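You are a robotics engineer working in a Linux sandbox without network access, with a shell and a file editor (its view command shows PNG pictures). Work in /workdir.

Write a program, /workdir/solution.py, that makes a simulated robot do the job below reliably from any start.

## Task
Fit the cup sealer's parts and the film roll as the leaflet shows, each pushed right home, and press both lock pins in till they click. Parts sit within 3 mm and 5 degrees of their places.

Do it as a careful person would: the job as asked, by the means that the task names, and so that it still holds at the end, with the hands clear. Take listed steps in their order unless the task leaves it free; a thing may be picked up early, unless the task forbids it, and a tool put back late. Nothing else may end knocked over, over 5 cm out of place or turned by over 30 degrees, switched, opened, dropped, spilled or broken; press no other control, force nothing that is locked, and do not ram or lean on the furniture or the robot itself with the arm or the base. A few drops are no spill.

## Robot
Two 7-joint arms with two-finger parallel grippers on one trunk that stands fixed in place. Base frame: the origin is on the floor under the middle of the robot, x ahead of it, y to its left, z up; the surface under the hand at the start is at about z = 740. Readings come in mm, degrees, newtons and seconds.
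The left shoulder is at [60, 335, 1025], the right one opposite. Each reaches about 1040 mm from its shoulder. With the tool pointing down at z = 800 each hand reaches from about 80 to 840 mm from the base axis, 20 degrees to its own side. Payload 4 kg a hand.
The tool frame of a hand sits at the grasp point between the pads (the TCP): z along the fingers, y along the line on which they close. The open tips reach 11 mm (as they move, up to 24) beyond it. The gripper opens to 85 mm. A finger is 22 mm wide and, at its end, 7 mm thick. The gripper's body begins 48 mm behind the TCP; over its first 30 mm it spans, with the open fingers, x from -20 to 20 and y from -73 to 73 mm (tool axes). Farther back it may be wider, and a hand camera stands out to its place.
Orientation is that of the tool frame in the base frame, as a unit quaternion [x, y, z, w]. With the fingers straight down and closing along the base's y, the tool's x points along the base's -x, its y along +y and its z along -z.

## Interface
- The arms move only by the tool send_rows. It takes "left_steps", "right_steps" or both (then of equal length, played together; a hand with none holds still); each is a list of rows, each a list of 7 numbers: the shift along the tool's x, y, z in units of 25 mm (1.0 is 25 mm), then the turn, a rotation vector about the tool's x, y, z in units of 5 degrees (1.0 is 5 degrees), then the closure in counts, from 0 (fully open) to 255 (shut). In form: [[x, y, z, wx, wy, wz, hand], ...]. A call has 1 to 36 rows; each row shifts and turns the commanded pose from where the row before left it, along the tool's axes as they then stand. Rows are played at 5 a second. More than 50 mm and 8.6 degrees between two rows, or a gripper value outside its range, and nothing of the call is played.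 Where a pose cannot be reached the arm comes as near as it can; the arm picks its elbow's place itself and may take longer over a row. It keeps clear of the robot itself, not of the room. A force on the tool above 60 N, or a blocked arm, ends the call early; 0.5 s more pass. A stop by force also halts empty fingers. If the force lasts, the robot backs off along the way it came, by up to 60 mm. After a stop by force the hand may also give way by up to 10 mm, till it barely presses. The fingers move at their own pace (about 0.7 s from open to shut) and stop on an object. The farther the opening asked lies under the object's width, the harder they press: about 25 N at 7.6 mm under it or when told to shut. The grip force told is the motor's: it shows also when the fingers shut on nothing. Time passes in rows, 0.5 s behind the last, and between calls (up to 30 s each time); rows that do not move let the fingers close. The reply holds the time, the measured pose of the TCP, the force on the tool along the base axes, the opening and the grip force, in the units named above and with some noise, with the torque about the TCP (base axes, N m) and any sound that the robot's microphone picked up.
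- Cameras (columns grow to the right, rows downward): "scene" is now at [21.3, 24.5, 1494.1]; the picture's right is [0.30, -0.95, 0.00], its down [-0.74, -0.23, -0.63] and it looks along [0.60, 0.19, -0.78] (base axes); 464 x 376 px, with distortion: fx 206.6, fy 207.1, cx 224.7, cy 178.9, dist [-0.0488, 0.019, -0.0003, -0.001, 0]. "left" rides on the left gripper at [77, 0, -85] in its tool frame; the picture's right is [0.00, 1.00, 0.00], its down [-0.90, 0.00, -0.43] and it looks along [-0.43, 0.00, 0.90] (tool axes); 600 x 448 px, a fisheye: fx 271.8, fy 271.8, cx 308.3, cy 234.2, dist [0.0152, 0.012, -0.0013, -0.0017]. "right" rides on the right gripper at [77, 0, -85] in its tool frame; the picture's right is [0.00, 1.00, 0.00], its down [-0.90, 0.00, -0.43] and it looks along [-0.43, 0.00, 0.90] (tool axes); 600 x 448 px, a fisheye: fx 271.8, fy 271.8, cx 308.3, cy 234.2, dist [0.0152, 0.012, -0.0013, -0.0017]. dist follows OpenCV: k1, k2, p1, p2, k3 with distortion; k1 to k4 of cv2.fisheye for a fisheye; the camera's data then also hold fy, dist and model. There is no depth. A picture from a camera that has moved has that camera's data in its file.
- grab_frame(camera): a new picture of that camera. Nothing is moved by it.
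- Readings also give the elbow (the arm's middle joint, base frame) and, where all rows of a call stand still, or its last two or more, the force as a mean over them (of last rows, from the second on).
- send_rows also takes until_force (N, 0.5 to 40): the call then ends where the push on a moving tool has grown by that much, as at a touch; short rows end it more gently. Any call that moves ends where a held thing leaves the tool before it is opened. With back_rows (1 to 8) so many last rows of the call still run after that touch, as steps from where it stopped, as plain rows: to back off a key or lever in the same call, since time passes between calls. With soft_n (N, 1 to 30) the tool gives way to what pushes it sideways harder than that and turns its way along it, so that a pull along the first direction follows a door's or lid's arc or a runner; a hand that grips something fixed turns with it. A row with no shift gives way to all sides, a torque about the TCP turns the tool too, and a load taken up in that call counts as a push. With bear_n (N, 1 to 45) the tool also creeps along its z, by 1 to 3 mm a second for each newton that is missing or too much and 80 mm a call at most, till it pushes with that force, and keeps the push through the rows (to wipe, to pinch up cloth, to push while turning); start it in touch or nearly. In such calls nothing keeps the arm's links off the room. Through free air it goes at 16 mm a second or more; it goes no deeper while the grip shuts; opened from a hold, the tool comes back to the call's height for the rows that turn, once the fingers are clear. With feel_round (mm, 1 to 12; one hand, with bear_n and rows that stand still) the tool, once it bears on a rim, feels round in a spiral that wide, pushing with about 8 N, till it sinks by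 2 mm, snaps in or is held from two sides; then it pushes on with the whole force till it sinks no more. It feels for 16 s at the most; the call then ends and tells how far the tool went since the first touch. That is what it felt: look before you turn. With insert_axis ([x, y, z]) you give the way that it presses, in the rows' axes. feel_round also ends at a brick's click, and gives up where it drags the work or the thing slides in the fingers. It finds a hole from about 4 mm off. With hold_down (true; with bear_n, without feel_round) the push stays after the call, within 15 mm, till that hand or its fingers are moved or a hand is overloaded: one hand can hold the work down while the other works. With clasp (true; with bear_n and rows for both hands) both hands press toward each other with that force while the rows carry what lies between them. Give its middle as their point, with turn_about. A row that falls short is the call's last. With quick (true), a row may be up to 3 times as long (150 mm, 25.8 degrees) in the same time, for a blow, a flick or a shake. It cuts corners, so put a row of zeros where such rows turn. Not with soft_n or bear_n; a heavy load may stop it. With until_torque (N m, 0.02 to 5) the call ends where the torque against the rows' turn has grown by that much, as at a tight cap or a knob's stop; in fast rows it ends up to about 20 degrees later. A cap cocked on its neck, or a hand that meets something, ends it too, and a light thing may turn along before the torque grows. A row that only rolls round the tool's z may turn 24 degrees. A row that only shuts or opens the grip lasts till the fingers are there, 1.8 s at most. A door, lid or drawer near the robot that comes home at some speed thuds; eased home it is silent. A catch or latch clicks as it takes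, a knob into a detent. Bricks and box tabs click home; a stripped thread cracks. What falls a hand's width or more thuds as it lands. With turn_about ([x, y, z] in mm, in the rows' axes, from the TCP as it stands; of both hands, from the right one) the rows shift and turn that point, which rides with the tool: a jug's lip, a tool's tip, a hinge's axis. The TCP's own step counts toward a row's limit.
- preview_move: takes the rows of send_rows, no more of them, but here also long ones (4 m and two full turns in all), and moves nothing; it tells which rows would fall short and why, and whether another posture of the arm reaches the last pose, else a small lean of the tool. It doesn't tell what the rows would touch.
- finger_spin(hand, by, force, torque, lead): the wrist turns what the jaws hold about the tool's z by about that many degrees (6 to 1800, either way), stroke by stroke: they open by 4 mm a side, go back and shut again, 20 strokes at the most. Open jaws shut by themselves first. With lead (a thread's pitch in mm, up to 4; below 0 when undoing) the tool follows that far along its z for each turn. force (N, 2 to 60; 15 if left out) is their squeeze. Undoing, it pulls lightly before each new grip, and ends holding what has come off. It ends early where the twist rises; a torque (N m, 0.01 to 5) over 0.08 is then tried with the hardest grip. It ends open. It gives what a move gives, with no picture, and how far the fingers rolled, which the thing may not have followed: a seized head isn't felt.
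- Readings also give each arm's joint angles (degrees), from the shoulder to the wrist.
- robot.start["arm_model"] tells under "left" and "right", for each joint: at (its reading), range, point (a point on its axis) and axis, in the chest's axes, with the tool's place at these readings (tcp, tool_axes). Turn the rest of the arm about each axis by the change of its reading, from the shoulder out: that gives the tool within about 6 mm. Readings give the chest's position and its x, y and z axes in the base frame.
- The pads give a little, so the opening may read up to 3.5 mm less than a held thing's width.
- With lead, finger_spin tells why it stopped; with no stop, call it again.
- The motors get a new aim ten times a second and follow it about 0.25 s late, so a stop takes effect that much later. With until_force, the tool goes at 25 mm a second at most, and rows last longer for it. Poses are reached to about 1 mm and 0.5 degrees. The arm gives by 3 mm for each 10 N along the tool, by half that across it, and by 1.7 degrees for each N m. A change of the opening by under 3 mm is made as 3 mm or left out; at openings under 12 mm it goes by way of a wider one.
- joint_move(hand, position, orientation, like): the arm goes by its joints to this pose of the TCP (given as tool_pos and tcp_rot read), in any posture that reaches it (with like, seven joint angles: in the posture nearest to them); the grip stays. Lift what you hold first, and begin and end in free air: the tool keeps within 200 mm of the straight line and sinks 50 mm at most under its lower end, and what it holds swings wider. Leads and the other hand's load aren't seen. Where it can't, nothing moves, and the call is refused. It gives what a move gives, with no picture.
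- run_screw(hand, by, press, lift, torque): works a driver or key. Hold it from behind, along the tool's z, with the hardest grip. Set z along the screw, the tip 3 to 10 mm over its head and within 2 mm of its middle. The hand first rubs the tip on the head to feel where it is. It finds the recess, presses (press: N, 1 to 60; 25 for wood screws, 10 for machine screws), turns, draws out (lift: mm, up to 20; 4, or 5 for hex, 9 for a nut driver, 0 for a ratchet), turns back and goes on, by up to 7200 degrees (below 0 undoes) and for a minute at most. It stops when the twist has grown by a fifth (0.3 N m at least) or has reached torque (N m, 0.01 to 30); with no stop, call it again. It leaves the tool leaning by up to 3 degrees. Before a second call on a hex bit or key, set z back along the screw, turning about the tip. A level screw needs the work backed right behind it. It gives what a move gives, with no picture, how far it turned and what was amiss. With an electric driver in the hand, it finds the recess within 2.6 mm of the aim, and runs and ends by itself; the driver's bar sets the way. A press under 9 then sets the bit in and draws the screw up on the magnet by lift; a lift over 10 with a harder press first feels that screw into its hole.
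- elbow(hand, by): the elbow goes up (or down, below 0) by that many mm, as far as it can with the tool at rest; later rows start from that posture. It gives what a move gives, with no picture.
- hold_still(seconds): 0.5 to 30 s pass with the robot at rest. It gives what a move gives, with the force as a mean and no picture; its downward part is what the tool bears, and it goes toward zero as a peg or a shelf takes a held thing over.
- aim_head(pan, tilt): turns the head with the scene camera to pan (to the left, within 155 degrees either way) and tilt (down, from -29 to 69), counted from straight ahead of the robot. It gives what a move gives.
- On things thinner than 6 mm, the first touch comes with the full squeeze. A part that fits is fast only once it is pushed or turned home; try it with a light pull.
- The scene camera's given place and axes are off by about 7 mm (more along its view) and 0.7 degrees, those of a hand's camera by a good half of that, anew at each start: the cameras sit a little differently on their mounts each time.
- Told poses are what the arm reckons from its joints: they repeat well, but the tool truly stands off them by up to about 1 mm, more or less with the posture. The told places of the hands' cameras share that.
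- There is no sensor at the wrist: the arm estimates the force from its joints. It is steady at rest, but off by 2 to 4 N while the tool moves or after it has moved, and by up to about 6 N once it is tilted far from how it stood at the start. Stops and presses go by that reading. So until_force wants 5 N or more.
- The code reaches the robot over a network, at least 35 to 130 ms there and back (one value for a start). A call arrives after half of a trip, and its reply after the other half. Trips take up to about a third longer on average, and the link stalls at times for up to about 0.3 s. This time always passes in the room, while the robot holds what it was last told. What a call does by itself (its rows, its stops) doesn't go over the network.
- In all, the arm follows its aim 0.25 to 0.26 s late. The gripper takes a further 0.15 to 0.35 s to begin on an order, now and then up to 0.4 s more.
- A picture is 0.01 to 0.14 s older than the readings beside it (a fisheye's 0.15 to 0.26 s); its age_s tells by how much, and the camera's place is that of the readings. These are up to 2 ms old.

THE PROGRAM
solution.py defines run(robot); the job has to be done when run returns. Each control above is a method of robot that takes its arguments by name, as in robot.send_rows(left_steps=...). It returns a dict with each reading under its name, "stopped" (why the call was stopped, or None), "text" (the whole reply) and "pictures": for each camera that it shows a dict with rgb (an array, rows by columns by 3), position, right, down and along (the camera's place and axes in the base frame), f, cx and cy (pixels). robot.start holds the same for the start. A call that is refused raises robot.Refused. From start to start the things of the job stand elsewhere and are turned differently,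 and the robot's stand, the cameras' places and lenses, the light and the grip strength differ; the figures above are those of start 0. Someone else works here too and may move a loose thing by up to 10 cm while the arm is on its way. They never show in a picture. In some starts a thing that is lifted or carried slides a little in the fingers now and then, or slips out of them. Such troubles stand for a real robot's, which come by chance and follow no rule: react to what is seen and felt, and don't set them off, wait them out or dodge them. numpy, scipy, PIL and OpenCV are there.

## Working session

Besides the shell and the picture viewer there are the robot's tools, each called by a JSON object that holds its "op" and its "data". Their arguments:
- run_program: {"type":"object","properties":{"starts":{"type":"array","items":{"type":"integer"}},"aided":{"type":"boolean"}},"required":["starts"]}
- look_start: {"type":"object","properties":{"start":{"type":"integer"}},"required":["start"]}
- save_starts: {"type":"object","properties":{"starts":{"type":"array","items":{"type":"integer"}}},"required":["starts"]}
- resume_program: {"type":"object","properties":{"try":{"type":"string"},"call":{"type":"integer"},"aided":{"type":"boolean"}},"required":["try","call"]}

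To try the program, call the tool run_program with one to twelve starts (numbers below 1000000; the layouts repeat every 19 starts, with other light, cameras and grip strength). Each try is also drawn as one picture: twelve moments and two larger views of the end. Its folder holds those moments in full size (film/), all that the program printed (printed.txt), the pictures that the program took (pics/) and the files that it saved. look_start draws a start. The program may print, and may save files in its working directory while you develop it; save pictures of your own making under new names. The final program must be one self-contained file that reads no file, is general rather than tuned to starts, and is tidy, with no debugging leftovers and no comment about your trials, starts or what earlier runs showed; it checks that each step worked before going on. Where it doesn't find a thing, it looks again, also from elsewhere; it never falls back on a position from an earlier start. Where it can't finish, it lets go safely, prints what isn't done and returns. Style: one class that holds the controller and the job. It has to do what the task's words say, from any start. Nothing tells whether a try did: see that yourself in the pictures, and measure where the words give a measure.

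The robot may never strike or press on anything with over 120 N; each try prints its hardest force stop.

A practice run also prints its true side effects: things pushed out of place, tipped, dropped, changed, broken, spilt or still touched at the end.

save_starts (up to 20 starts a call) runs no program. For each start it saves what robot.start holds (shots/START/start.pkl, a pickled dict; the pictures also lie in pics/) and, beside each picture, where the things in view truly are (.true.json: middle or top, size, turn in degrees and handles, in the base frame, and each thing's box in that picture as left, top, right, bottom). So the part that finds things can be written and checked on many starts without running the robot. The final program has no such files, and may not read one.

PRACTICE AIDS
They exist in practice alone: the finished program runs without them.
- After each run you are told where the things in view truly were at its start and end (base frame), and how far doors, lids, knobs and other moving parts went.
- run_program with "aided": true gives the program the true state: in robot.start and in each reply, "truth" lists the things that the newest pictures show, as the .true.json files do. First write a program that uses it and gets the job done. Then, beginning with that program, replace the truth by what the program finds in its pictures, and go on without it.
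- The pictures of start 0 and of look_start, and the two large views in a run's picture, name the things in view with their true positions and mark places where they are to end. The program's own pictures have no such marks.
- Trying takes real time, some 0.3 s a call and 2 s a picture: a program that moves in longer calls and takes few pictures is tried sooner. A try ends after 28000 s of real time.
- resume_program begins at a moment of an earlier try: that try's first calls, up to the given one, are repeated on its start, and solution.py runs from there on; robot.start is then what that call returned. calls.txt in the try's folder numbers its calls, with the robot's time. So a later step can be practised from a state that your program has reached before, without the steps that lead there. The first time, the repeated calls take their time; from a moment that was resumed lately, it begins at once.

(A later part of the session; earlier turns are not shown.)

```bash
cd /workdir/dev; cat p4_job.py p5_find.py
```

```text
# ---------------------------------------------------------------- the controller and the job

TABLE = ((190, 930), (-620, 640))
ROBOT_BODY = [tube(35, (700, 1600), at=(-70, 0, 0))] + [tube(55, (700, 1090), at=(60, y, 0)) for y in (-335, 335)]
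HIGH = 1215.0  # hands at this height clear all that stands on the table
LIFT_OFF = 18.0  # how far the opened fingers draw back along a part's z before they are clear of it
OVERVIEWS = ((390, 350), (300, 160), (450, 520), (500, 240))
Plan = namedtuple("Plan", "cost thing hand grasp spin posture")


class SealerAssembly:
    """Finds the sealer and its parts, plans the arms' moves among them, and fits one part after the other."""

    def __init__(self, robot):
        self.robot, self.now = robot, robot.start
        chest = pose(self.now["chest position"], np.transpose(self.now["chest axes"]))
        self.arms = {hand: arm_from(self.now["arm_model"][hand], chest) for hand in HANDS}
        self.closure = dict.fromkeys(HANDS, 0)
        self.parked = {hand: self.joints(hand) for hand in HANDS}
        self.first_views = {camera: self.view_at(camera, taken) for camera, taken in self.now["pictures"].items()}
        self.told_mounts = {hand: inverse(self.tool(hand)) @ self.first_views[hand].pose for hand in HANDS}
        self.mounts = {camera: pose() for camera in HANDS + ("scene",)}  # from the cameras' told poses to their true ones
        self.held = dict.fromkeys(HANDS)  # a thing with its pose in the tool's frame
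        self.sealer = None
        self.fixtures = []
        self.loose = []
        self.fitted = {}  # for a step's name, its part with its pose in the sealer's frame
        self.random = np.random.default_rng(0)

    # ---- readings and plain moves

    def joints(self, hand):
        return np.array(self.now[hand + "_joint angles"], float)

    def tool(self, hand):
        return pose(self.now[hand + "_tool_pos"], Rotation.from_quat(self.now[hand + "_tcp_rot"]).as_matrix())

    def opening(self, hand):
        return float(np.clip(self.now[hand + "_opening"], 0, 85.4))

    def force(self, hand):
        return np.array(self.now[hand + "_contact_force"], float)

    def call(self, control, **arguments):
        self.now = getattr(self.robot, control)(**arguments)
        for hand, held in self.held.items():
            if held and self.opening(hand) < max(held.width - 5, 0.45 * held.width):
                self.held[hand] = None
                raise RuntimeError(f"the {held.kind} slipped out of the {hand} hand")
        return self.now["stopped"]

    def play(self, hand, poses, **options):
        """Leads the tool through the poses, a row for each; tells why it was stopped, if it was."""
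        chain_of_poses = [self.tool(hand)] + list(poses)
        rows = [[*(untwist(inverse(A) @ B) / (25, 25, 25, 5, 5, 5)).tolist(), self.closure[hand]]
                for A, B in zip(chain_of_poses, chain_of_poses[1:])]
        for i in range(0, len(rows), 36):
            if self.call("send_rows", **{hand + "_steps": rows[i:i + 36]}, **options):
                return self.now["stopped"]
        return None

    def glide(self, hand, goal, step=18.0, **options):
        return self.play(hand, line(self.tool(hand), goal, step, step / 3), **options)

    def nudge(self, hand, offset, step=10.0, **options):
        return self.glide(hand, pose(offset) @ self.tool(hand), step, **options)

    def settle_at(self, hand, goal):
        """Goes to a pose that should lie in free air, and takes up what the arm falls short of it."""
        stops = 0
        for _ in range(4):
            miss = untwist(inverse(self.tool(hand)) @ goal)
            if np.linalg.norm(miss[:3]) < 0.25 and np.linalg.norm(miss[3:]) < 0.15:
                return
            stops += bool(self.glide(hand, goal, 6, until_force=9))
            if stops > 1:
                raise RuntimeError(f"the {hand} hand met something on its way")

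    def set_grip(self, hand, opening):
        self.closure[hand] = int(np.clip(round(255 * (1 - opening / 85.4)), 0, 255))
        self.play(hand, [self.tool(hand)])

    # ---- what is in the way

    def bodies(self, without=None):
        """All that stands on the table, as solids with their poses."""
        things = [(PARTS[thing.kind], thing.pose) for thing in self.loose if thing is not without]
        return self.fixtures + things + self.machine(without)

    def machine(self, without=None):
        if self.sealer is None:
            return []
        return [(SEALER, self.sealer)] + [(PARTS[part.kind], self.sealer @ part.pose)
                                          for part in self.fitted.values() if part is not without]

    def robot_bodies(self, hand, parked=False):
        """The robot's stand and the arm that is not this hand's, where it is or where it parks."""
        other = HANDS[hand == "left"]
        points, _, T = (a[0] for a in joint_frames(self.arms[other], self.parked[other] if parked else self.joints(other)))
        limbs = ((points[1], points[3], 60), (points[3], points[5], 55), (points[5], points[6], 55),
                 (points[6], T[:3, 3] + 10 * T[:3, 2], 95))
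        return [(ROBOT_BODY, pose())] + [([tube(r, (-35, np.linalg.norm(b - a) + 20))], aimed(a, b - a, unit((3, 8, 1))))
                                         for a, b, r in limbs]

    def arm_room(self, hand, q, parked=False):
        """The room that postures leave between the arm's links, the things, the table and the robot itself."""
        points, _, T = joint_frames(self.arms[hand], q)
        links, wrist = link_balls(points), carry_balls(T, WRIST_BALLS)
        room = np.minimum(clearance(links, self.bodies()), (links[..., 2] - links[..., 3]).min(1) - TABLE_Z - 15)
        outer = np.concatenate([links[:, 10:], wrist], 1)
        robot = self.robot_bodies(hand, parked)
        room = np.minimum(room, clearance(np.concatenate([links[:, 3:10], outer], 1), robot, 50) - 10)
        upper, outer = links[:, :5, None], outer[:, None, 6:]
        own = np.linalg.norm(upper[..., :3] - outer[..., :3], axis=-1) - upper[..., 3] - outer[..., 3]
        return np.minimum(room, own.min((1, 2)) - 10)

    def tool_room(self, balls, poses, bodies, floor=TABLE_Z + 10):
        if not len(poses):
            return np.zeros(poses.shape[:-2])
        balls = carry_balls(poses.reshape(-1, 4, 4), balls)
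        room = np.minimum(clearance(balls, bodies), (balls[..., 2] - balls[..., 3]).min(1) - floor)
        return room.reshape(poses.shape[:-2])

    def room(self, hand, q):
        """The room that postures leave round the arm, the hand and what it holds."""
        balls, held = hand_balls(self.opening(hand)), self.held[hand]
        if held:
            balls = np.vstack([balls, carry_balls(held.pose[None], balls_of(PARTS[held.kind]))[0]])
        T = joint_frames(self.arms[hand], q)[2]
        room = self.tool_room(balls, T, self.bodies() + self.robot_bodies(hand), TABLE_Z)
        return np.minimum(room, self.arm_room(hand, q))

    # ---- planning the arms' moves

    def postures_for(self, hand, paths):
        """For paths of the tool (n, m, 4, 4): the best posture to begin each in, and its cost (inf for none)."""
        arm = self.arms[hand]
        best, costs = np.zeros((len(paths), 7)), np.full(len(paths), np.inf)
        if not len(paths):
            return best, costs
        index, first = postures(arm, paths[:, 0])
        q, room, spare = first, np.full(len(first), 40.0), np.full(len(first), 15.0)
        for k in range(paths.shape[1]):
            if not len(q):
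                return best, costs
            q, miss = follow(arm, q, paths[index, k])
            room, spare = np.minimum(room, self.arm_room(hand, q, True)), np.minimum(spare, slack(arm, q))
            keep = (miss < 3) & (room > 10) & (spare > 0) & (np.abs(q[:, 3]) > 20) & (np.abs(q - first).max(1) < 70)
            index, first, q, room, spare = (a[keep] for a in (index, first, q, room, spare))
        cost = (np.abs(first - self.joints(hand)) @ (0.08, 0.08, 0.07, 0.05, 0.05, 0.05, 0.06) + 0.8 * (40 - room)
                + (15 - spare) + 0.04 * (1450 - joint_frames(arm, q)[0][:, 3, 2]))
        for i in np.argsort(-cost):
            best[index[i]], costs[index[i]] = first[i], cost[i]
        return best, costs

    def route(self, hand, goal, margin):
        """Postures by which the arm gets to a posture, straight from one to the next; None if none are found."""
        arm, ends = self.arms[hand], np.array([self.joints(hand), goal])
        end_room = self.room(hand, ends)

        def free(q):
            need = (end_room - 2 + 0.7 * np.abs(q[:, None] - ends).max(2)).min(1)
            return self.room(hand, q) >= np.minimum(need, margin)

        def clear(a, b):
            """Which straight legs are free, tried at ever finer spacing."""
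            good, length = np.ones(len(a), bool), np.abs(b - a).max(1)
            for parts in 2 ** np.arange(1, 9):
                i = np.flatnonzero(good & (length > parts))
                if len(i):
                    q = a[i, None] + (np.arange(1, parts, 2) / parts)[:, None] * (b - a)[i, None]
                    good[i] = free(q.reshape(-1, 7)).reshape(len(i), -1).all(1)
            return good

        def apart(a, b):
            return np.linalg.norm((a[:, None] - b) * (1, 1, 0.8, 0.8, 0.6, 0.6, 0.4), axis=2)

        ways, tried = [[[end]] for end in ends], set()
        for _ in range(10):
            tips = [np.array([way[-1] for way in tree]) for tree in ways]
            spent = [np.array([sum(apart(a[None], b[None])[0, 0] + 10 for a, b in zip(way, way[1:])) for way in tree])
                     for tree in ways]
            total = spent[0][:, None] + spent[1] + 1.5 * apart(*tips)
            pairs = [p for p in zip(*np.unravel_index(np.argsort(total, None), total.shape)) if p not in tried][:150]
            tried.update(pairs)
            for few in (np.array(pairs[k:k + 25]) for k in range(0, len(pairs), 25)):
                for i, j in few[clear(tips[0][few[:, 0]], tips[1][few[:, 1]])][:1]:
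                    return (ways[0][i] + ways[1][j][::-1])[1:]
            for tree, own, far in zip(ways, tips, tips[::-1]):
                parents = self.random.integers(len(own), size=48)
                q = own[parents]
                offsets = self.random.normal(0, 45, (24, 3)) + (-10, 0, 70)
                goals = np.array([pose(offset) for offset in offsets]) @ joint_frames(arm, q[:24])[2]
                toward = far[self.random.integers(len(far), size=24)] - q[24:]
                q = np.vstack([follow(arm, q[:24], goals, 3)[0],
                               q[24:] + toward * self.random.random((24, 7)) * 0.6 + self.random.normal(0, 10, (24, 7))])
                keep = np.flatnonzero((slack(arm, q) > -4) & (np.abs(q[:, 3]) > 15) & (self.room(hand, q) > margin + 5))
                tree += [tree[parents[i]] + [q[i]] for i in keep[clear(own[parents[keep]], q[keep])]]
        return None

    def travel(self, hand, goal):
        """Takes the arm to a posture round all that is in the way; tells whether it got there."""
        for _ in range(3):
            way = self.route(hand, goal, 20) or self.route(hand, goal, 10)
            if way is None:
                return False
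            if all(self.swing(hand, q) for q in way):
                return True
        return False

    def swing(self, hand, goal):
        start = self.joints(hand)
        for q in np.linspace(start, goal, int(np.abs(goal - start).max() / 60) + 2)[1:]:
            T = joint_frames(self.arms[hand], q)[2][0]
            try:
                self.call("joint_move", hand=hand, position=T[:3, 3].tolist(), like=q.tolist(),
                          orientation=Rotation.from_matrix(T[:3, :3]).as_quat().tolist())
            except self.robot.Refused:
                return False
            if self.now["stopped"] or np.abs(self.joints(hand) - q).max() > 15:
                return False
        return True

    def reach_any(self, hand, goals, costs=0.0):
        """Takes the tool to the best of the poses that it can get to."""
        goals = np.array(goals)
        free = self.tool_room(hand_balls(self.opening(hand)), goals, self.bodies() + self.robot_bodies(hand)) > 25
        q, cost = self.postures_for(hand, goals[free][:, None])
        cost = cost + np.broadcast_to(costs, len(goals))[free]
        return any(np.isfinite(cost[i]) and self.travel(hand, q[i]) for i in np.argsort(cost)[:3])

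    def park(self, hand):
        """Takes a hand up and out to its side."""
        side = 1 if hand == "left" else -1
        if side * self.tool(hand)[1, 3] < 480 or self.tool(hand)[2, 3] < HIGH - 20:
            goals = [aimed((x, side * y, HIGH), -Z, heading(a)) for x, y in ((330, 560), (420, 520)) for a in range(0, 360, 45)]
            if not self.reach_any(hand, goals):
                raise RuntimeError(f"the {hand} hand finds no way out to the side")
        self.parked[hand] = self.joints(hand)

    # ---- looking

    def picture(self, camera):
        self.call("hold_still", seconds=0.5)
        return self.view_at(camera, self.robot.grab_frame(camera=camera)["pictures"][camera])

    def view_at(self, camera, taken):
        balls = []
        for hand in HANDS:
            near = np.vstack([finger_balls(self.opening(hand)), PALM_BALLS]) + (0, 0, 0, 2)
            balls.append(carry_balls(self.tool(hand)[None], near if hand == camera else np.vstack([near, WRIST_BALLS]))[0])
            balls.append(link_balls(joint_frames(self.arms[hand], self.joints(hand))[0])[0, :16 if hand == camera else 20])
        return view_of(camera, taken, np.vstack(balls))

    def eye(self, view):
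        return view.pose @ self.mounts[view.camera]

    def view_from(self, hand, target, way, distance, rolls=range(0, 360, 45)):
        """A picture of a point, taken from about that way and distance; None if the hand can't get there."""
        goals, costs = [], []
        across = unit(cross(way, Z) + 1e-3 * X)
        for lean, cost in ((0, 0), (0.25 * Z, 15), (0.25 * across, 20), (-0.25 * across, 20), (0.6 * Z, 35)):
            for roll in rolls:
                back = unit(unit(way) + lean)
                goals.append(aimed(target + distance * back, -back, across) @ turn(Z, roll) @ turn(X, -12)
                             @ inverse(CAMERA_MOUNT))
                costs.append(cost)
        return self.picture(hand) if self.reach_any(hand, goals, costs) else None

    def overview(self, spot):
        """A picture of the table by each hand, from high above a spot on its side."""
        views = []
        for hand, side in zip(HANDS, (1, -1)):
            goals = [aimed((spot[0] - back, side * spot[1], HIGH), heading(0, rise), -X) for back in (0, 60) for rise in (-80, -90)]
            if self.reach_any(hand, goals, (0, 15, 20, 30)):
                views.append(self.picture(hand))
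            self.park(hand)
        return views

    # ---- finding things

    def survey(self):
        """Finds the sealer, the leaflet and the parts, and measures how the hands' cameras sit."""
        views, spots = [self.first_views[hand] for hand in HANDS], list(OVERVIEWS)
        self.fixtures = [([box(*TABLE, (TABLE_Z, HIGH - 70))], pose())]
        for hand in HANDS:
            self.nudge(hand, Z * max(HIGH - self.tool(hand)[2, 3], 0), 20)
        leaflet = None
        while spots and (self.sealer is None or leaflet is None):
            views += self.overview(spots.pop(0))
            self.find_sealer(views)
            if self.sealer is not None:
                leaflet = next(iter(self.find("leaflet", views, STANDING["leaflet"], 10)), None)
        if self.sealer is None:
            raise RuntimeError("the sealer is not to be seen")
        leaflets = [(LEAFLET, leaflet.pose)] if leaflet else []
        self.fixtures = leaflets + [([box(*TABLE, (TABLE_Z, TABLE_Z + 155))], pose())]
        self.sealer, self.mounts, _ = self.fit_mounts(views + self.circle_sealer(), self.sealer)
        self.fixtures = leaflets
        self.look_for_missing(views, spots)

    def look_for_missing(self, views, spots):
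        """Seeks the missing parts in the pictures, and in more pictures from the spots as long as some are missing."""
        for spot in [None] * bool(views) + list(spots):
            if self.missing():
                views = views[-2 if spot else 0:] + (self.overview(spot) if spot else [])
                self.find_parts(views)

    def find_sealer(self, views):
        everything = views + [self.first_views["scene"]]
        poses = scan(everything, [view.pose for view in everything], SEALER, BADGES["sealer"], STANDING["sealer"],
                     grid((280, 850), (-400, 400), TABLE_Z, 12), 12)
        fits = [self.fit_mounts(views, T) for T in distinct(poses, 3, 25, 40)]
        if fits and max(fit[2] for fit in fits) > 0.45:
            self.sealer, self.mounts, _ = max(fits, key=lambda fit: fit[2])

    def circle_sealer(self):
        """Near pictures of the sealer by each hand, from several sides and with the camera turned various ways."""
        views, middle = [], carry(self.sealer, (0, -10, 170))
        front = np.clip(np.degrees(np.arctan2(-self.sealer[1, 1], -self.sealer[0, 1])) % 360, 120, 240)
        for hand, side in zip(HANDS, (1, -1)):
            for azimuth, rise, distance, rolls in ((front - 30 * side, 65, 330, range(0, 360, 45)), (front, 45, 300, (90, 270)),
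                                                   (front - 60 * side, 30, 280, (0, 180))):
                views.append(self.view_from(hand, middle, heading(azimuth, rise), distance, rolls))
            self.park(hand)
        return [view for view in views if view]

    def fit_mounts(self, views, sealer):
        """The sealer's pose and the cameras' mounts that fit pictures taken with open fingers, and how well."""
        def mount(x, camera):
            return twist(x[6:12] if camera == "left" else x[12:18])

        sights = [Sight(v, SEALER, lambda x, v=v: (v.pose @ mount(x, v.camera), sealer @ twist(x[:6])), ()) for v in views]
        sigma = [12, 12, 2, 0.03, 0.03, 5] + 2 * [4, 4, 4, 0.5, 0.5, 0.5]
        fit = fit_outlines(sights, sigma, (14, 12, 8, 5, 3))
        sights += [Sight(v._replace(balls=v.balls[:0]), OPEN_FINGERS,
                         lambda x, v=v: (self.told_mounts[v.camera] @ mount(x, v.camera), pose()), ()) for v in views]
        fit = fit_outlines(sights, sigma, (8, 5, 3, 2, 2), fit.x)
        mounts = {**self.mounts, **{hand: mount(fit.x, hand) for hand in HANDS}}
        return sealer @ twist(fit.x[:6]), mounts, agreement(fit, slice(len(views)))

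    def missing(self):
        """The kinds of the parts whose whereabouts are not known, once for each part."""
        kinds = [step.kind for step in STEPS]
        for thing in self.loose + list(self.fitted.values()) + [held for held in self.held.values() if held]:
            kinds.remove(thing.kind)
        return kinds

    def find_parts(self, views, area=TABLE):
        """Adds the missing parts that the pictures show to the loose ones; the plainest are sought first."""
        for kind in ("spool", "outer disc", "pan", "inner disc", "pin", "roll", "ring", "roller"):
            found, step = [], 3 if kind in ("pin", "roller") else 4
            for attitudes in (STANDING[kind], FALLEN[kind]):
                if attitudes and sum(thing.clear > 0.6 for thing in found) < self.missing().count(kind):
                    found += self.find(kind, views, attitudes, step, area)
            for thing in sorted(found, key=lambda thing: -thing.clear):
                if kind in self.missing() and not self.overlaps(thing):
                    self.loose.append(thing)

    def overlaps(self, thing):
        return self.tool_room(balls_of(SHAPES[thing.kind]), thing.pose[None], self.bodies(), 0)[0] < -5

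    def find(self, kind, views, attitudes, step, area=TABLE):
        """The things of a kind that the pictures show in one of the attitudes, the clearest first."""
        places = grid(*area, TABLE_Z + 3, step)
        places = places[clearance(np.insert(places + 8 * Z, 3, 0, 1)[:, None], self.bodies()) > 0]
        poses = scan(views, [self.eye(view) for view in views], SHAPES[kind], BADGES.get(kind), attitudes, places, step)
        found = []
        for T in distinct([T for T in poses[:60] if not self.overlaps(SimpleNamespace(kind=kind, pose=T))], 6, 14, 45):
            thing = SimpleNamespace(kind=kind, pose=T)
            thing.pose, fit = self.refine(thing, views, (6, 4, 3, 2))
            thing.clear = agreement(fit)
            if thing.clear > (0.3 if kind == "pin" else 0.4 if kind in BADGES else 0.5):
                found.append(thing)
        found.sort(key=lambda thing: -thing.clear)
        return [a for i, a in enumerate(found) if all(np.linalg.norm(a.pose[:3, 3] - b.pose[:3, 3]) > 12 for b in found[:i])]

    def refine(self, thing, views, reaches):
        """Fits a thing that rests on the table to the pictures; gives its pose and the fit."""
        def place(x):
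            return pose(thing.pose[:3, 3]) @ twist(x) @ pose(axes=thing.pose[:3, :3])

        others = self.bodies(thing)
        sights = [Sight(v, SHAPES[thing.kind], lambda x, v=v: (self.eye(v), place(x)), others) for v in views]
        turns = thing.kind == "pan" or thing.pose[2, 2] < 0.95
        fit = fit_outlines(sights, (8, 8, 2.5, 0.4, 0.4, 6 if turns else 0.01), reaches)
        T = place(fit.x)
        if thing.kind == "inner disc" and not turns:
            T = T @ turn(Z, rib_turn(views, [self.eye(view) for view in views], T))
        return T, fit
```

```bash
cd /workdir/dev; cat p6_fit.py d_common.py mk.sh
```

```text
    # ---- keeping track of things

    def track(self, thing, views):
        """Measures a loose thing anew; if the last picture no longer shows it there, it counts as missing."""
        T, fit = self.refine(thing, views, (14, 8, 5, 3, 2))
        if agreement(fit, -1) < 0.25 and fit.points[-1] > 12:
            self.loose = [other for other in self.loose if other is not thing]
            raise RuntimeError(f"the {thing.kind} is no longer where it was seen")
        thing.pose = T

    def track_sealer(self, views):
        """Measures the sealer anew, for pushes may shift it; gives its pose as these pictures' arm reckons it."""
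        def fit_with(sigma, reaches):
            sights = [Sight(v, SEALER, lambda x, v=v: (self.eye(v), self.sealer @ twist(x)), self.machine()[1:] + load)
                      for v, load in views]
            return fit_outlines(sights, sigma, reaches)

        fit = fit_with((0.8, 0.8, 0.5, 0.05, 0.05, 0.15), (8, 5, 3, 2))
        if agreement(fit) < 0.6:
            shifted = fit_with((8, 8, 0.5, 0.05, 0.05, 2), (24, 16, 10, 6, 3, 2))
            fit = shifted if agreement(shifted) > agreement(fit) + 0.08 else fit
        seen = self.sealer @ twist(fit.x)
        self.sealer = self.sealer @ twist(fit.x * (1, 1, 0, 0, 0, 1))
        return seen

    def track_held(self, hand, view):
        """Measures how the held part sits in the fingers; tells whether it has slid there."""
        held, tool = self.held[hand], self.tool(hand)
        pads = shift(z=finger_tip(held.width) - 10)

        def in_hand(x):
            return pads @ twist(x) @ inverse(pads) @ held.gripped

        sights = [Sight(view, PARTS[held.kind], lambda x: (self.eye(view), tool @ in_hand(x)), self.machine())]
        firm = fit_outlines(sights, (0.25, 0.2, 0.25, 0.1, 0.15, 0.1), (5, 3, 2))
        slid = fit_outlines(sights, (5, 0.3, 5, 0.2, 8, 0.2), (24, 16, 10, 6, 3, 2))
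        if agreement(slid) > agreement(firm) + 0.12:
            held.pose = held.gripped = in_hand(slid.x)
            return True
        held.pose = in_hand(firm.x)
        return False

    def shortfall(self, step, views):
        """How far short of its place the pictures show a step's part; None if they don't show it on the sealer."""
        sealer, others = self.track_sealer([(view, []) for view in views]), self.bodies(self.fitted[step.name])

        def fit_from(short):
            def place(x):
                return sealer @ pose(step.out * (short + x[6])) @ step.home @ twist(x[:6])

            sights = [Sight(v, PARTS[step.kind], lambda x, v=v: (self.eye(v), place(x)), others) for v in views]
            fit = fit_outlines(sights, (0.4, 0.4, 0.1, 0.3, 0.3, 0.3, 5), (8, 5, 3, 2))
            return fit.hits.sum() - 0.4 * fit.points.sum(), short + fit.x[6]

        worth, short = max(fit_from(short) for short in np.arange(0, step.travel + 5, 7))
        return short if worth > 0 else None

    # ---- planning a step

    def pick_paths(self, thing, grasp):
        """The tool's ways down to a thing for each of its turns, and the room that the hand has on them."""
        ends = np.array([thing.pose @ turn(Z, spin) @ grasp.pose for spin in SPINS[thing.kind]])
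        paths = np.array([shift(z=z) @ ends for z in (100, 70, 40, 20, 0)]).swapaxes(0, 1)
        floor = lowest(thing.kind, thing.pose)
        room = np.minimum(self.tool_room(finger_balls(grasp.opening), paths, self.bodies(thing), floor - 12),
                          self.tool_room(BODY_BALLS, paths, self.bodies())).min(1)
        return paths, np.where(self.tool_room(finger_balls(grasp.width), ends, [], floor) > 0, room, -1)

    def fit_paths(self, step, way, short, grip, opening, part=None):
        """The tool's ways to a part's place and off it again for each of its turns, and the room on them."""
        end = way[-1] + step.out * (short - step.out @ way[-1])
        corners = [pose(offset) for offset in (*way, end, end + LIFT_OFF * step.home[:3, 2])]
        places = self.sealer @ np.array(corners[:1] + [T for A, B in zip(corners, corners[1:]) for T in line(A, B, 30)]) @ step.home
        paths = np.array([places @ turn(Z, spin) @ grip for spin in FIT_SPINS[step.kind]])
        bodies = self.bodies(part)
        beside = bodies[:-len(self.machine(part))]
        room = np.full(len(paths), self.tool_room(balls_of(PARTS[step.kind]), places, beside, 0).min())
        for k in range(len(places) - 1, -1, -1):
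            left = room > 5
            room[left] = np.min([room[left], self.tool_room(BODY_BALLS, paths[left, k], bodies),
                                 self.tool_room(finger_balls(opening), paths[left, k], bodies) + 3], 0)
        return paths, room

    def best_of(self, hand, groups):
        """For groups of paths with their room: each group's best path as its cost, its index and its posture."""
        paths, room = (np.concatenate(a) for a in zip(*groups))
        free = room > 5
        q, cost = np.zeros((len(paths), 7)), np.full(len(paths), np.inf)
        q[free], cost[free] = self.postures_for(hand, paths[free])
        cost = (cost + 3 * np.maximum(16 - room, 0)).reshape(len(groups), -1)
        return [(c.min(), c.argmin(), qs[c.argmin()]) for c, qs in zip(cost, q.reshape(len(groups), -1, 7))]

    def plans(self, step):
        """The ways in which a hand can pick one of the loose parts for a step and then fit it, best first."""
        things, grasps = [thing for thing in self.loose if thing.kind == step.kind], GRASPS[step.kind]
        picks, found = [], []
        for thing in things:
            paths = [self.pick_paths(thing, grasp) for grasp in grasps]
            picks += [(i, Plan(grasps[i].cost + cost, thing, hand, grasps[i], SPINS[step.kind][k], q))
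                      for hand in HANDS for i, (cost, k, q) in enumerate(self.best_of(hand, paths)) if np.isfinite(cost)]
        for short, way in ((short, way) for short in step.shorts for way in step.ways):
            paths = {i: self.fit_paths(step, way, short, grasps[i].pose, grasps[i].width + 7, things[0] if len(things) == 1 else None)
                     for i in {i for i, _ in picks}}
            for hand in {plan.hand for _, plan in picks}:
                tried = sorted({i for i, plan in picks if plan.hand == hand})
                costs = {i: best[0] + 20 * (short > 0) for i, best in zip(tried, self.best_of(hand, [paths[i] for i in tried]))}
                found += [plan._replace(cost=plan.cost + costs[i]) for i, plan in picks
                          if plan.hand == hand and np.isfinite(costs[i])]
            if found and min(plan.cost for plan in found) < 90:
                break
        return sorted(found, key=lambda plan: plan.cost)

    # ---- the job

    def pick(self, plan):
        """Goes down to a loose part, watching it on the way, grips it and lifts it."""
        thing, hand, grasp = plan.thing, plan.hand, plan.grasp
        self.park(HANDS[hand == "left"])
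        self.set_grip(hand, grasp.opening)
        if not self.travel(hand, plan.posture):
            raise RuntimeError(f"the {hand} hand finds no way to the {thing.kind}")
        above, views = self.tool(hand), []
        try:
            for height in (45, 14, 0):
                views.append(self.picture(hand))
                self.track(thing, views[-2:])
                goal = thing.pose @ turn(Z, plan.spin) @ grasp.pose
                change = untwist(inverse(above) @ shift(z=100) @ goal)
                if np.linalg.norm(change[:3]) > 14 or np.linalg.norm(change[3:]) > 8:
                    raise RuntimeError(f"the {thing.kind} stands otherwise than planned for")
                self.settle_at(hand, shift(z=height) @ goal)
            self.set_grip(hand, 0)
            if not max(grasp.width - 4, 0.5 * grasp.width) < self.opening(hand) < grasp.width + 4:
                self.set_grip(hand, grasp.opening)
                raise RuntimeError(f"the fingers did not close on the {thing.kind} as they should")
            self.loose = [other for other in self.loose if other is not thing]
            gripped = inverse(self.tool(hand)) @ thing.pose @ turn(Z, plan.spin)
            self.held[hand] = SimpleNamespace(kind=thing.kind, width=self.opening(hand), pose=gripped, gripped=gripped,
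                                              origin=thing.pose)
        finally:
            self.nudge(hand, 40 * Z, 8)
            self.nudge(hand, Z * max(above[2, 3] - self.tool(hand)[2, 3], 0), 15)
        self.track_held(hand, self.picture(hand))

    def place(self, hand, step):
        """Brings the held part before its place, lines it up by sight, slides it on and lets go.

        Tells whether it was felt to come home."""
        held, options = self.held[hand], []
        for short, way in ((short, way) for short in step.shorts for way in step.ways):
            cost, i, q = self.best_of(hand, [self.fit_paths(step, way, short, inverse(held.pose), held.width + 7)])[0]
            options.append((cost + 20 * (short > 0) + short / 5, way, short, FIT_SPINS[step.kind][i], q))
        for cost, way, short, spin, posture in sorted(options, key=lambda option: option[0]):
            if np.isfinite(cost) and self.travel(hand, posture):
                break
        else:
            raise RuntimeError(f"the {hand} hand finds no way to the place of the {step.name}")
        sealer, planned, views, trail = self.sealer, held.pose, [], [self.tool(hand)]

        def goal(offset):
            return sealer @ pose(offset) @ step.home @ turn(Z, spin) @ inverse(held.pose)

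        try:
            for offset in way[1:] + way[-1:]:
                view = self.picture(hand)
                self.track_held(hand, view)
                views.append((view, [(PARTS[held.kind], self.tool(hand) @ held.pose)]))
                sealer = self.track_sealer(views[-2:])
                slid = untwist(held.pose @ inverse(planned))
                if np.linalg.norm(slid[:3]) > 8 or np.linalg.norm(slid[3:]) > 5:
                    raise RuntimeError(f"the {held.kind} has slid in the fingers")
                self.settle_at(hand, goal(offset))
                trail.append(self.tool(hand))
            left, felt = self.slide_on(hand, step, goal((0, 0, 0)), short)
            self.held[hand] = None
            self.fitted[step.name] = SimpleNamespace(kind=step.kind, pose=pose(max(left, 0) * step.out) @ step.home)
            self.set_grip(hand, held.width + 7)
            off = sealer[:3, :3] @ step.home[:3, 2]
            self.nudge(hand, LIFT_OFF * off, 5)
            trail = trail[:1]
            return felt
        finally:
            for T in trail[::-1]:
                self.glide(hand, T, 12)

    def slide_on(self, hand, step, home, short):
        """Slides the held part in along its way till it is so far short of its place, or stops at it.

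        The tool is at home when the part is. Gives how far short the part is left, and whether it was felt home."""
        out = self.sealer[:3, :3] @ step.out

        def left():
            return (self.tool(hand)[:3, 3] - home[:3, 3]) @ out

        def press(to, pace, limit):
            return left() > to and bool(self.nudge(hand, (to - left()) * out, pace, until_force=limit))

        if press(step.travel - 7, 2, 6) and left() > step.travel - 5 and press(step.travel - 7, 1, 6):
            self.feel_in(hand, -out)
            if left() > step.travel - 2:
                raise RuntimeError(f"the {step.kind} does not find its way in")
        firm = 30 if step.kind == "pin" else 8
        for _ in range(3):
            if not press(max(short, 6), 5, firm):
                break
        if short or left() > 9:
            return left(), False
        return left(), press(-4 - firm / 4, 1.3, firm) and abs(left()) < 2.5

    def feel_in(self, hand, way):
        """Lets the tool feel round on a rim till what it holds sinks in."""
        axis = (way @ self.tool(hand)[:3, :3]).tolist()
        self.play(hand, [self.tool(hand)] * 3, bear_n=8, feel_round=4, insert_axis=axis)

    def push(self, step, short):
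        """Pushes a part that is so far short of its place home with the finger tips; tells whether it was felt home."""
        part, options = self.fitted[step.name], []
        way = [step.out * (short + 45), step.out * (short + 10)]
        paths = [self.fit_paths(step, way, 0, push.pose, push.opening, part) for push in PUSHES[step.kind]]
        for hand in HANDS:
            options += [(cost + push.cost, hand, push, FIT_SPINS[step.kind][i], q)
                        for push, (cost, i, q) in zip(PUSHES[step.kind], self.best_of(hand, paths))]
        cost, hand, push, spin, posture = min(options, key=lambda option: option[0])
        if np.isfinite(cost):
            self.park(HANDS[hand == "left"])
            self.set_grip(hand, push.opening)
        if not np.isfinite(cost) or not self.travel(hand, posture):
            raise RuntimeError(f"no hand finds a way to push the {step.name}")
        before, sealer = self.tool(hand), self.track_sealer([(self.picture(hand), [])])
        home, out = sealer @ step.home @ turn(Z, spin) @ push.pose, sealer[:3, :3] @ step.out
        firm = 30 if step.kind == "pin" else 8
        try:
            self.settle_at(hand, pose((short + 10) * out) @ home)
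            for to, pace in ((6, 4), (6, 2), (-4 - firm / 4, 1.3)):
                left = (self.tool(hand)[:3, 3] - home[:3, 3]) @ out
                stopped = left > to + 1 and self.nudge(hand, (to - left) * out, pace, until_force=firm)
            return hand, bool(stopped) and abs((self.tool(hand)[:3, 3] - home[:3, 3]) @ out) < 2.5
        finally:
            self.nudge(hand, 10 * out, 5)
            self.glide(hand, before, 12)

    def seat(self, hand, step, felt):
        """Looks whether a part is right home, and pushes it there if it is not."""
        for _ in range(3):
            short = self.shortfall(step, [self.picture(hand)])
            if short is None:
                short = 0 if felt else (self.fitted[step.name].pose - step.home)[:3, 3] @ step.out
            self.fitted[step.name].pose = pose(max(short, 0) * step.out) @ step.home
            if felt and short < 3:
                return
            hand, felt = self.push(step, max(short, 0))
        raise RuntimeError(f"the {step.name} does not go right home")

    def complete(self, step):
        """Does a step, taking it up again after troubles; tells whether it is done."""
        for _ in range(6):
            try:
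                hand, felt = next((hand for hand in HANDS if self.held[hand]), None), False
                if step.name not in self.fitted:
                    if hand is None:
                        self.look_for_missing([], OVERVIEWS)
                        plans = self.plans(step)
                        if not plans:
                            raise RuntimeError("no hand finds a way to pick it and fit it")
                        self.pick(plans[0])
                        hand = plans[0].hand
                    felt = self.place(hand, step)
                self.seat(hand or "left", step, felt)
                return True
            except RuntimeError as trouble:
                print(f"{step.name}: {trouble}")
        return False

    def run(self):
        self.survey()
        for step in STEPS:
            if not self.complete(step):
                break
        for hand in HANDS:
            self.park(hand)


def run(robot):
    SealerAssembly(robot).run()


import time, pickle, os, traceback
_LOG=open('log.txt','a',buffering=1)
_print=print
def print(*a,**k): _print(*a,**k,file=_LOG)
np.set_printoptions(precision=2, suppress=True, linewidth=200)
KIND={'cup sealer':'sealer','drip pan':'pan','cup ring':'ring','guide roller':'roller','inner reel disc':'inner disc','sealing film roll':'roll','outer reel disc':'outer disc','take-up spool':'spool','lock pin':'pin'}
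def true_things(now):
    tr=now.get('truth') or []; tr=tr['things'] if isinstance(tr,dict) else tr; out=[]
    for t in tr:
        if t['name'] not in KIND: continue
        c=t['centre']; T=pose((c[0],c[1],t['foot_top_z'][0]))@turn(Z,t['yaw'])
        if t['tilt']>45: T=pose(c)@turn(Z,t['yaw']-90)@turn(Y,90)@shift(0,0,-22.5)
        out.append(SimpleNamespace(kind=KIND[t['name']],pose=T))
    return out
class Counting:
    def __init__(s,robot,n=0): s.r=robot; s.n=n; s.start=robot.start; s.Refused=robot.Refused; s.t=0
    def __getattr__(s,name):
        f=getattr(s.r,name)
        def g(**k):
            s.n+=1; t=time.time()
            try: return f(**k)
            except s.Refused as e: print('   REFUSED',name,e); raise
            finally: s.t+=time.time()-t
        return g
_fit=fit_outlines; FITS=[]
def fit_outlines(sights,sigma,reaches=(10,6,3,2),start=None):
    f=_fit(sights,sigma,reaches,start); FITS.append(f); del FITS[:-60]; return f
def fs(f): return f'{f.x} {agreement(f):.2f}/{f.points.sum()}'
PICNO={}
def freeze(o):
    if isinstance(o,View) and id(o.rgb) in PICNO: o=o._replace(rgb=PICNO[id(o.rgb)][0])
    if isinstance(o,tuple) and hasattr(o,'_fields'): return ('__nt',type(o).__name__,[freeze(a) for a in o])
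    if isinstance(o,SimpleNamespace): return ('__ns',freeze(o.__dict__))
    if isinstance(o,(list,tuple)): return type(o)(freeze(a) for a in o)
    if isinstance(o,dict): return {k:freeze(a) for k,a in o.items()}
    return o
def thaw(o):
    if isinstance(o,tuple) and len(o) and isinstance(o[0],str) and o[0]=='__nt': return globals()[o[1]](*[thaw(a) for a in o[2]])
    if isinstance(o,tuple) and len(o) and isinstance(o[0],str) and o[0]=='__ns': return SimpleNamespace(**thaw(o[1]))
    if isinstance(o,(list,tuple)): return type(o)(thaw(a) for a in o)
    if isinstance(o,dict): return {k:thaw(a) for k,a in o.items()}
    return o
class Dev(SealerAssembly):
    def __init__(s,robot,state=None):
        s.npic=0
        if state:
            s.__dict__.update(thaw(pickle.load(open(state,'rb')))); s.robot=Counting(robot,s.robot); s.now=robot.start; s.npic=0
        else: super().__init__(Counting(robot))
        s.t0=time.time(); s.quiet=False
    def log(s,*a): print(f'[{s.robot.n} {s.now["clock"]:.0f}s]',*a)
    def state(s):
        d={k:v for k,v in s.__dict__.items() if k not in('now','first_views')}; d['robot']=s.robot.n; return d
    def save(s,name):
        pickle.dump(freeze(s.state()),open(f'state_{name}.pkl','wb')); s.log('SAVED',name,f'real {time.time()-s.t0:.0f}s robot {s.robot.t:.0f}s')
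    def rec(s,name,*args):
        d=s.state(); d['now']={k:v for k,v in s.now.items() if k not in('pictures','text','arm_model')}
        with open('trace.pkl','ab') as f: pickle.dump(freeze((name,d,args)),f)
    def view_at(s,c,taken):
        v=super().view_at(c,taken); PICNO[id(v.rgb)]=((c,np.asarray(taken['position']).round(1).tolist(),s.npic),v.rgb); s.npic+=1; return v
    def call(s,control,**k):
        try: return super().call(control,**k)
        finally:
            r=s.now['stopped']; h=k.get('hand') or ('left' if 'left_steps' in k else 'right')
            extra={a:b for a,b in s.now.items() if not a.startswith(('left','right','chest','head')) and a not in('text','pictures','clock','stopped','truth') and b}
            if r or extra or 'bear_n' in k or k.get('until_force',9)!=9:
                rows=np.array(k.get(h+'_steps',[[0]*7])); F=s.force(h)@(s.sealer[:3,:3] if s.sealer is not None else np.eye(3))
                s.log('   ',control[:4],h[0],f'{np.linalg.norm(rows[:,:3].sum(0))*25:.1f}mm',{a[:7]:b for a,b in k.items() if 'steps' not in a and a not in('like','position','orientation','hand','insert_axis')},'F',F.round(1),'at',carry(inverse(s.sealer),s.tool(h)[:3,3]).round(1) if s.sealer is not None else '',f'o {s.opening(h):.1f}','STOP '+str(r)[:150] if r else '',extra or '')
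    def set_grip(s,h,o):
        super().set_grip(h,o)
        if o==0: s.log('  grip',h,s.opening(h),s.now[h+'_grasp_force'])
    def find_sealer(s,views):
        s.rec('find_sealer',views); super().find_sealer(views)
    def fit_mounts(s,views,T):
        if len(views)>6: s.rec('fit_mounts',views,T)
        r=super().fit_mounts(views,T); f=FITS[-1]; s.log('mounts',len(views),f'{r[2]:.2f}',untwist(r[0])[[0,1,2,5]],*((f.x[6:12],f.x[12:],(f.hits/(f.points+1))) if len(views)>6 else ())); return r
    def find_parts(s,views,*a):
        s.rec('find_parts',views); n=len(s.loose); t=time.time(); super().find_parts(views,*a)
        s.log('found',' | '.join(f'{t.kind} {t.pose[:3,3].round().astype(int)}{"" if t.pose[2,2]>.9 else " LYING"} {t.clear:.2f}' for t in s.loose[n:]),'missing',s.missing(),f'{time.time()-t:.0f}s','leaflet',[untwist(T)[[0,1,5]] for o,T in s.fixtures])
    def track(s,thing,views):
        s.rec('track',thing,views)
        try: super().track(thing,views)
        finally: f=FITS[-1]; s.log('  track',thing.kind,f.x,'at',thing.pose[:3,3],f.hits,f.points)
    def track_sealer(s,views):
        s.rec('track_sealer',views); FITS.clear(); r=super().track_sealer(views); s.log('  sealer',*map(fs,FITS)); return r
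    def track_held(s,h,view):
        s.rec('track_held',h,view); r=super().track_held(h,view); s.log('  held',fs(FITS[-2]),'| loose',fs(FITS[-1]),'SLID' if r else ''); return r
    def shortfall(s,step,views):
        s.rec('shortfall',step.name,views); r=super().shortfall(step,views); s.log('  shortfall',step.name,r if r is None else round(r,1),' '.join(f'{7*i+f.x[6]:.0f}:{f.hits.sum()}/{f.points.sum()}' for i,f in enumerate([f for f in FITS if len(f.x)==7][:6]))); return r
    def slide_on(s,h,step,home,short):
        s.log('  slide',step.name,'short',short,'home',carry(inverse(s.sealer),home[:3,3]).round(1),'F0',(s.force(h)@s.sealer[:3,:3]).round(1)); r=super().slide_on(h,step,home,short); s.log('  slid: left %.1f felt %s'%r); return r
    def push(s,step,short):
        s.log('  PUSH',step.name,round(short,1)); r=super().push(step,short); s.log('  pushed',r); return r
    def plans(s,step):
        t=time.time(); o=super().plans(step)
        if o: p=o[0]; g=p.grasp.pose; s.log(f'PLAN {step.name} {p.hand} cost {p.cost:.0f} tilt {angle(g[:3,2],-Z):.0f} w {p.grasp.width} cam {"up" if g[2,0]>0.01 else "dn"} n={len(o)} {time.time()-t:.1f}s')
        return o
    def route(s,h,goal,*a):
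        t=time.time(); w=super().route(h,goal,*a)
        if w is None or time.time()-t>3: s.log('  route',h,w and len(w),s.room(h,np.array([s.joints(h),goal])),f'{time.time()-t:.1f}s')
        return w
    def complete(s,step):
        s.save([a.name for a in STEPS].index(step.name)); r=super().complete(step); s.log('DONE' if r else 'FAILED',step.name); return r
def run(robot):
    d=Dev(robot)
    try: d.run()
    except Exception: print(traceback.format_exc()); _print(traceback.format_exc()[-300:])
    _print(''.join(l for l in open('log.txt') if not l.startswith('[') or 'FAILED' in l)[:700])
#!/bin/bash
cd /workdir/dev; cat p1_geom.py p2_vis.py p3_models.py p4_job.py p5_find.py p6_fit.py "$@" > ../solution.py; python -m py_compile ../solution.py && rm -rf ../__pycache__
```

```bash
cd /workdir/dev; cat fake.py off.py mont.py; ls ../runs/010_start2; ls ../runs/010_start2/pics | wc -l
```

```text
# kinematic stand-in for the robot: tests the planning only
import json,pickle,sys,time
exec(''.join(open(f'/workdir/dev/{f}.py').read() for f in ('p1_geom','p2_vis','p3_models','p4_job','p5_find','p6_fit','d_common')))
from off import truth,leaflet
print=_print
np.set_printoptions(precision=1,suppress=True,linewidth=170)
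class Fake:
    class Refused(Exception): pass
    def __init__(s,n):
        s.start=dict(pickle.load(open(f'/workdir/shots/{n}/start.pkl','rb'))); s.st=dict(s.start); chest=pose(s.st['chest position'],np.transpose(s.st['chest axes']))
        s.arms={h:arm_from(s.st['arm_model'][h],chest) for h in HANDS}; s.job=None; s.worst=99
    def setq(s,h,q):
        T=joint_frames(s.arms[h],q)[2][0]; s.st[h+'_joint angles']=q.tolist(); s.st[h+'_tool_pos']=T[:3,3].tolist(); s.st[h+'_tcp_rot']=Rotation.from_matrix(T[:3,:3]).as_quat().tolist()
    def joint_move(s,hand,position,orientation,like):
        s.st['stopped']=None; s.st['clock']+=0.6+np.abs(np.array(like)-s.st[hand+'_joint angles']).max()/17; s.setq(hand,np.array(like)); return dict(s.st)
    def hold_still(s,seconds): s.st['stopped']=None; s.st['clock']+=seconds+.5; return dict(s.st)
    def aim_head(s,**k): return dict(s.st)
    def send_rows(s,**k):
        s.st['stopped']='touch' if k.get('until_force') in(8,30) and np.linalg.norm((k.get('left_steps') or k['right_steps'])[0][:3])*25<1.31 else None
        if s.st['stopped']:
            for h in HANDS:
                if h+'_steps' in k: k[h+'_steps']=k[h+'_steps'][:4]
        for h in HANDS:
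            if h+'_steps' in k:
                q=np.array([s.st[h+'_joint angles']]); T=joint_frames(s.arms[h],q)[2][0]
                for r in k[h+'_steps']:
                    assert np.linalg.norm(r[:3])<=2 and np.linalg.norm(r[3:6])<=(1.72 if np.abs(r[:5]).max()>1e-6 else 4.8),r
                    T=T@twist(np.array(r[:6])*(25,25,25,5,5,5)); q,m=follow(s.arms[h],q,T[None],3); s.st['clock']+=.2
                    if m[0]>2 or slack(s.arms[h],q)[0]<-5: print('   !! row',m,slack(s.arms[h],q))
                s.setq(h,q[0]); s.st['clock']+=.6; o=85.4*(1-r[6]/255)
                s.st[h+'_opening']=s.width if r[6]==255 and s.width else o
        return dict(s.st)
    width=0
if __name__=='__main__':
  class F(Dev):
    def picture(s,c): s.call('hold_still',seconds=.5); s.pics+=1; return 1
    pics=0
    def save(s,n): pass
    def find_sealer(s,v): s.sealer=[T for k,T in tr if k=='sealer'][0]
    def find(s,*a): return [SimpleNamespace(pose=leaflet(n))]
    def find_parts(s,v): s.loose=[SimpleNamespace(kind=k,pose=T) for k,T in tr if k!='sealer']; print(' surveyed',len(v),s.pics,s.now['clock'])
    def fit_mounts(s,v,T): return T,s.mounts,1
    def track(s,t,v): pass
    def track_held(s,h,v): pass
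    def track_sealer(s,v): return s.sealer
    def shortfall(s,step,v): return None
    def call(s,c,**k): return SealerAssembly.call(s,c,**k)
    def set_grip(s,h,o): SealerAssembly.set_grip(s,h,o)
    def slide_on(s,*a): return SealerAssembly.slide_on(s,*a)
    def pick(s,p):
        s.robot.r.width=p.grasp.width; e=untwist(inverse(joint_frames(s.arms[p.hand],p.posture)[2][0])@shift(z=100)@p.thing.pose@turn(Z,p.spin)@p.grasp.pose)
        if np.abs(e).max()>1: print("ERR",e,p.posture)
        super().pick(p)
    def push(s,*a): s.robot.r.width=0; return super().push(*a)
    def log(s,*a):
        if a[0]!='DONE': Dev.log(s,*a)
  for n in map(int,sys.argv[1:]):
    print('layout',n); tr=truth(n); d=F(Fake(n))
    try: d.run()
    except RuntimeError as e: print('CRASH',e)
    print('clock',d.now['clock'],'calls',d.robot.n,'pics',d.pics)
import json,pickle,sys,time
exec(''.join(open(f'/workdir/dev/{f}.py').read() for f in ('p1_geom','p2_vis','p3_models','p4_job','p5_find','p6_fit')))
np.set_printoptions(precision=1,suppress=True,linewidth=170)
KIND={'cup sealer':'sealer','drip pan':'pan','cup ring':'ring','guide roller':'roller','inner reel disc':'inner disc','sealing film roll':'roll','outer reel disc':'outer disc','take-up spool':'spool','lock pin':'pin'}
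def truth(s):
    seen={}
    for c in ['scene','left','right']:
        for t in json.load(open(f'/workdir/shots/{s}/pics/000_{c}.true.json'))['things']: seen[(t['name'],tuple(t['centre']))]=t
    out=[]
    for t in seen.values():
        if t['name'] not in KIND: continue
        c=t['centre']; T=pose((c[0],c[1],t['foot_top_z'][0]))@turn(Z,t['yaw'])
        if t['tilt']>45: T=pose(c)@turn(Z,t['yaw']-90)@turn(Y,90)@shift(0,0,-22.5)
        out.append((KIND[t['name']],T))
    return out
LEAF={0:(658,495,0),1:(664,388,0),2:(786,480,0),3:(709,446,0),4:(700,453,0),5:(657,445,0),6:(814,495,1),7:(682,444,-1),8:(676,360,1),10:(690,444,-5),11:(752,463,-5),17:(726,392,3)}
def leaflet(s):
    r=min([T for k,T in truth(s) if k=='roller'],key=lambda T:T[1,3]); x,y,a=LEAF.get(s,(r[0,3]+150,r[1,3]+675,0))
    return pose((x,y,740))@turn(Z,a)@shift(-67)@turn(Y,27)
def world(s):
    st=pickle.load(open(f'/workdir/shots/{s}/start.pkl','rb')); j=SealerAssembly(SimpleNamespace(start=dict(st))); tr=truth(s)
    j.sealer=[T for k,T in tr if k=='sealer'][0]; j.loose=[SimpleNamespace(kind=k,pose=T) for k,T in tr if k!='sealer']
    j.fixtures=[(LEAFLET,leaflet(s))]
    return j
if __name__=='__main__':
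  for s in map(int,sys.argv[1:]):
    j=world(s); print('layout',s,j.sealer[:2,3],np.degrees(np.arctan2(j.sealer[1,0],j.sealer[0,0])).round())
    for h,sd in zip(HANDS,(1,-1)):
        q,c=j.postures_for(h,np.array([aimed((330,sd*560,1215),-Z,heading(a)) for a in range(0,360,45)])[:,None]); j.parked[h]=j.now[h+'_joint angles']=q[c.argmin()]
    for step in STEPS:
        t0=time.time(); ths=[t for t in j.loose if t.kind==step.kind]; o=j.plans(step)
        if not o: print('  ',step.name,'NONE'); th=(ths or [None])[0]
        else:
            p=o[0]; th=p.thing; g=p.grasp.pose
            print(f'   {step.name:20s} {p.hand:5s} cost {p.cost:3.0f} tilt {angle(g[:3,2],-Z):2.0f} w {p.grasp.width:2.0f} cam {"up" if g[2,0]>0.01 else "dn"} n={sum(a.hand=="left" for a in o)},{sum(a.hand=="right" for a in o)} {time.time()-t0:.1f}s')
        j.loose=[t for t in j.loose if t is not th]; j.fitted[step.name]=SimpleNamespace(kind=step.kind,pose=step.home)
import sys,cv2,numpy as np,glob
def mont(fs,out='/tmp/a.png',cols=4,crop=None,scale=1.0,flip=True,gain=1.0):
    ims=[]
    for f in fs:
        im=cv2.imread(f) if isinstance(f,str) else f
        if flip: im=im[::-1,::-1]
        if crop: im=im[crop[1]:crop[3],crop[0]:crop[2]]
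        im=cv2.resize(im,None,fx=scale,fy=scale,interpolation=cv2.INTER_CUBIC if scale>1 else cv2.INTER_AREA)
        if gain!=1: im=(255*np.clip(im/255.,0,1)**(1/gain)).astype('u1')
        im=im.copy()
        if isinstance(f,str): cv2.putText(im,f.split('/')[-1][:-4],(3,14),0,0.5,(0,255,255),1)
        ims.append(im)
    while len(ims)%cols: ims.append(ims[0]*0)
    cv2.imwrite(out,np.vstack([np.hstack(ims[i:i+cols]) for i in range(0,len(ims),cols)]))
calls.txt
film
film.png
log.txt
pics
printed.txt
solution.py
state_0.pkl
state_1.pkl
state_2.pkl
state_3.pkl
state_4.pkl
state_5.pkl
trace.pkl
200
```

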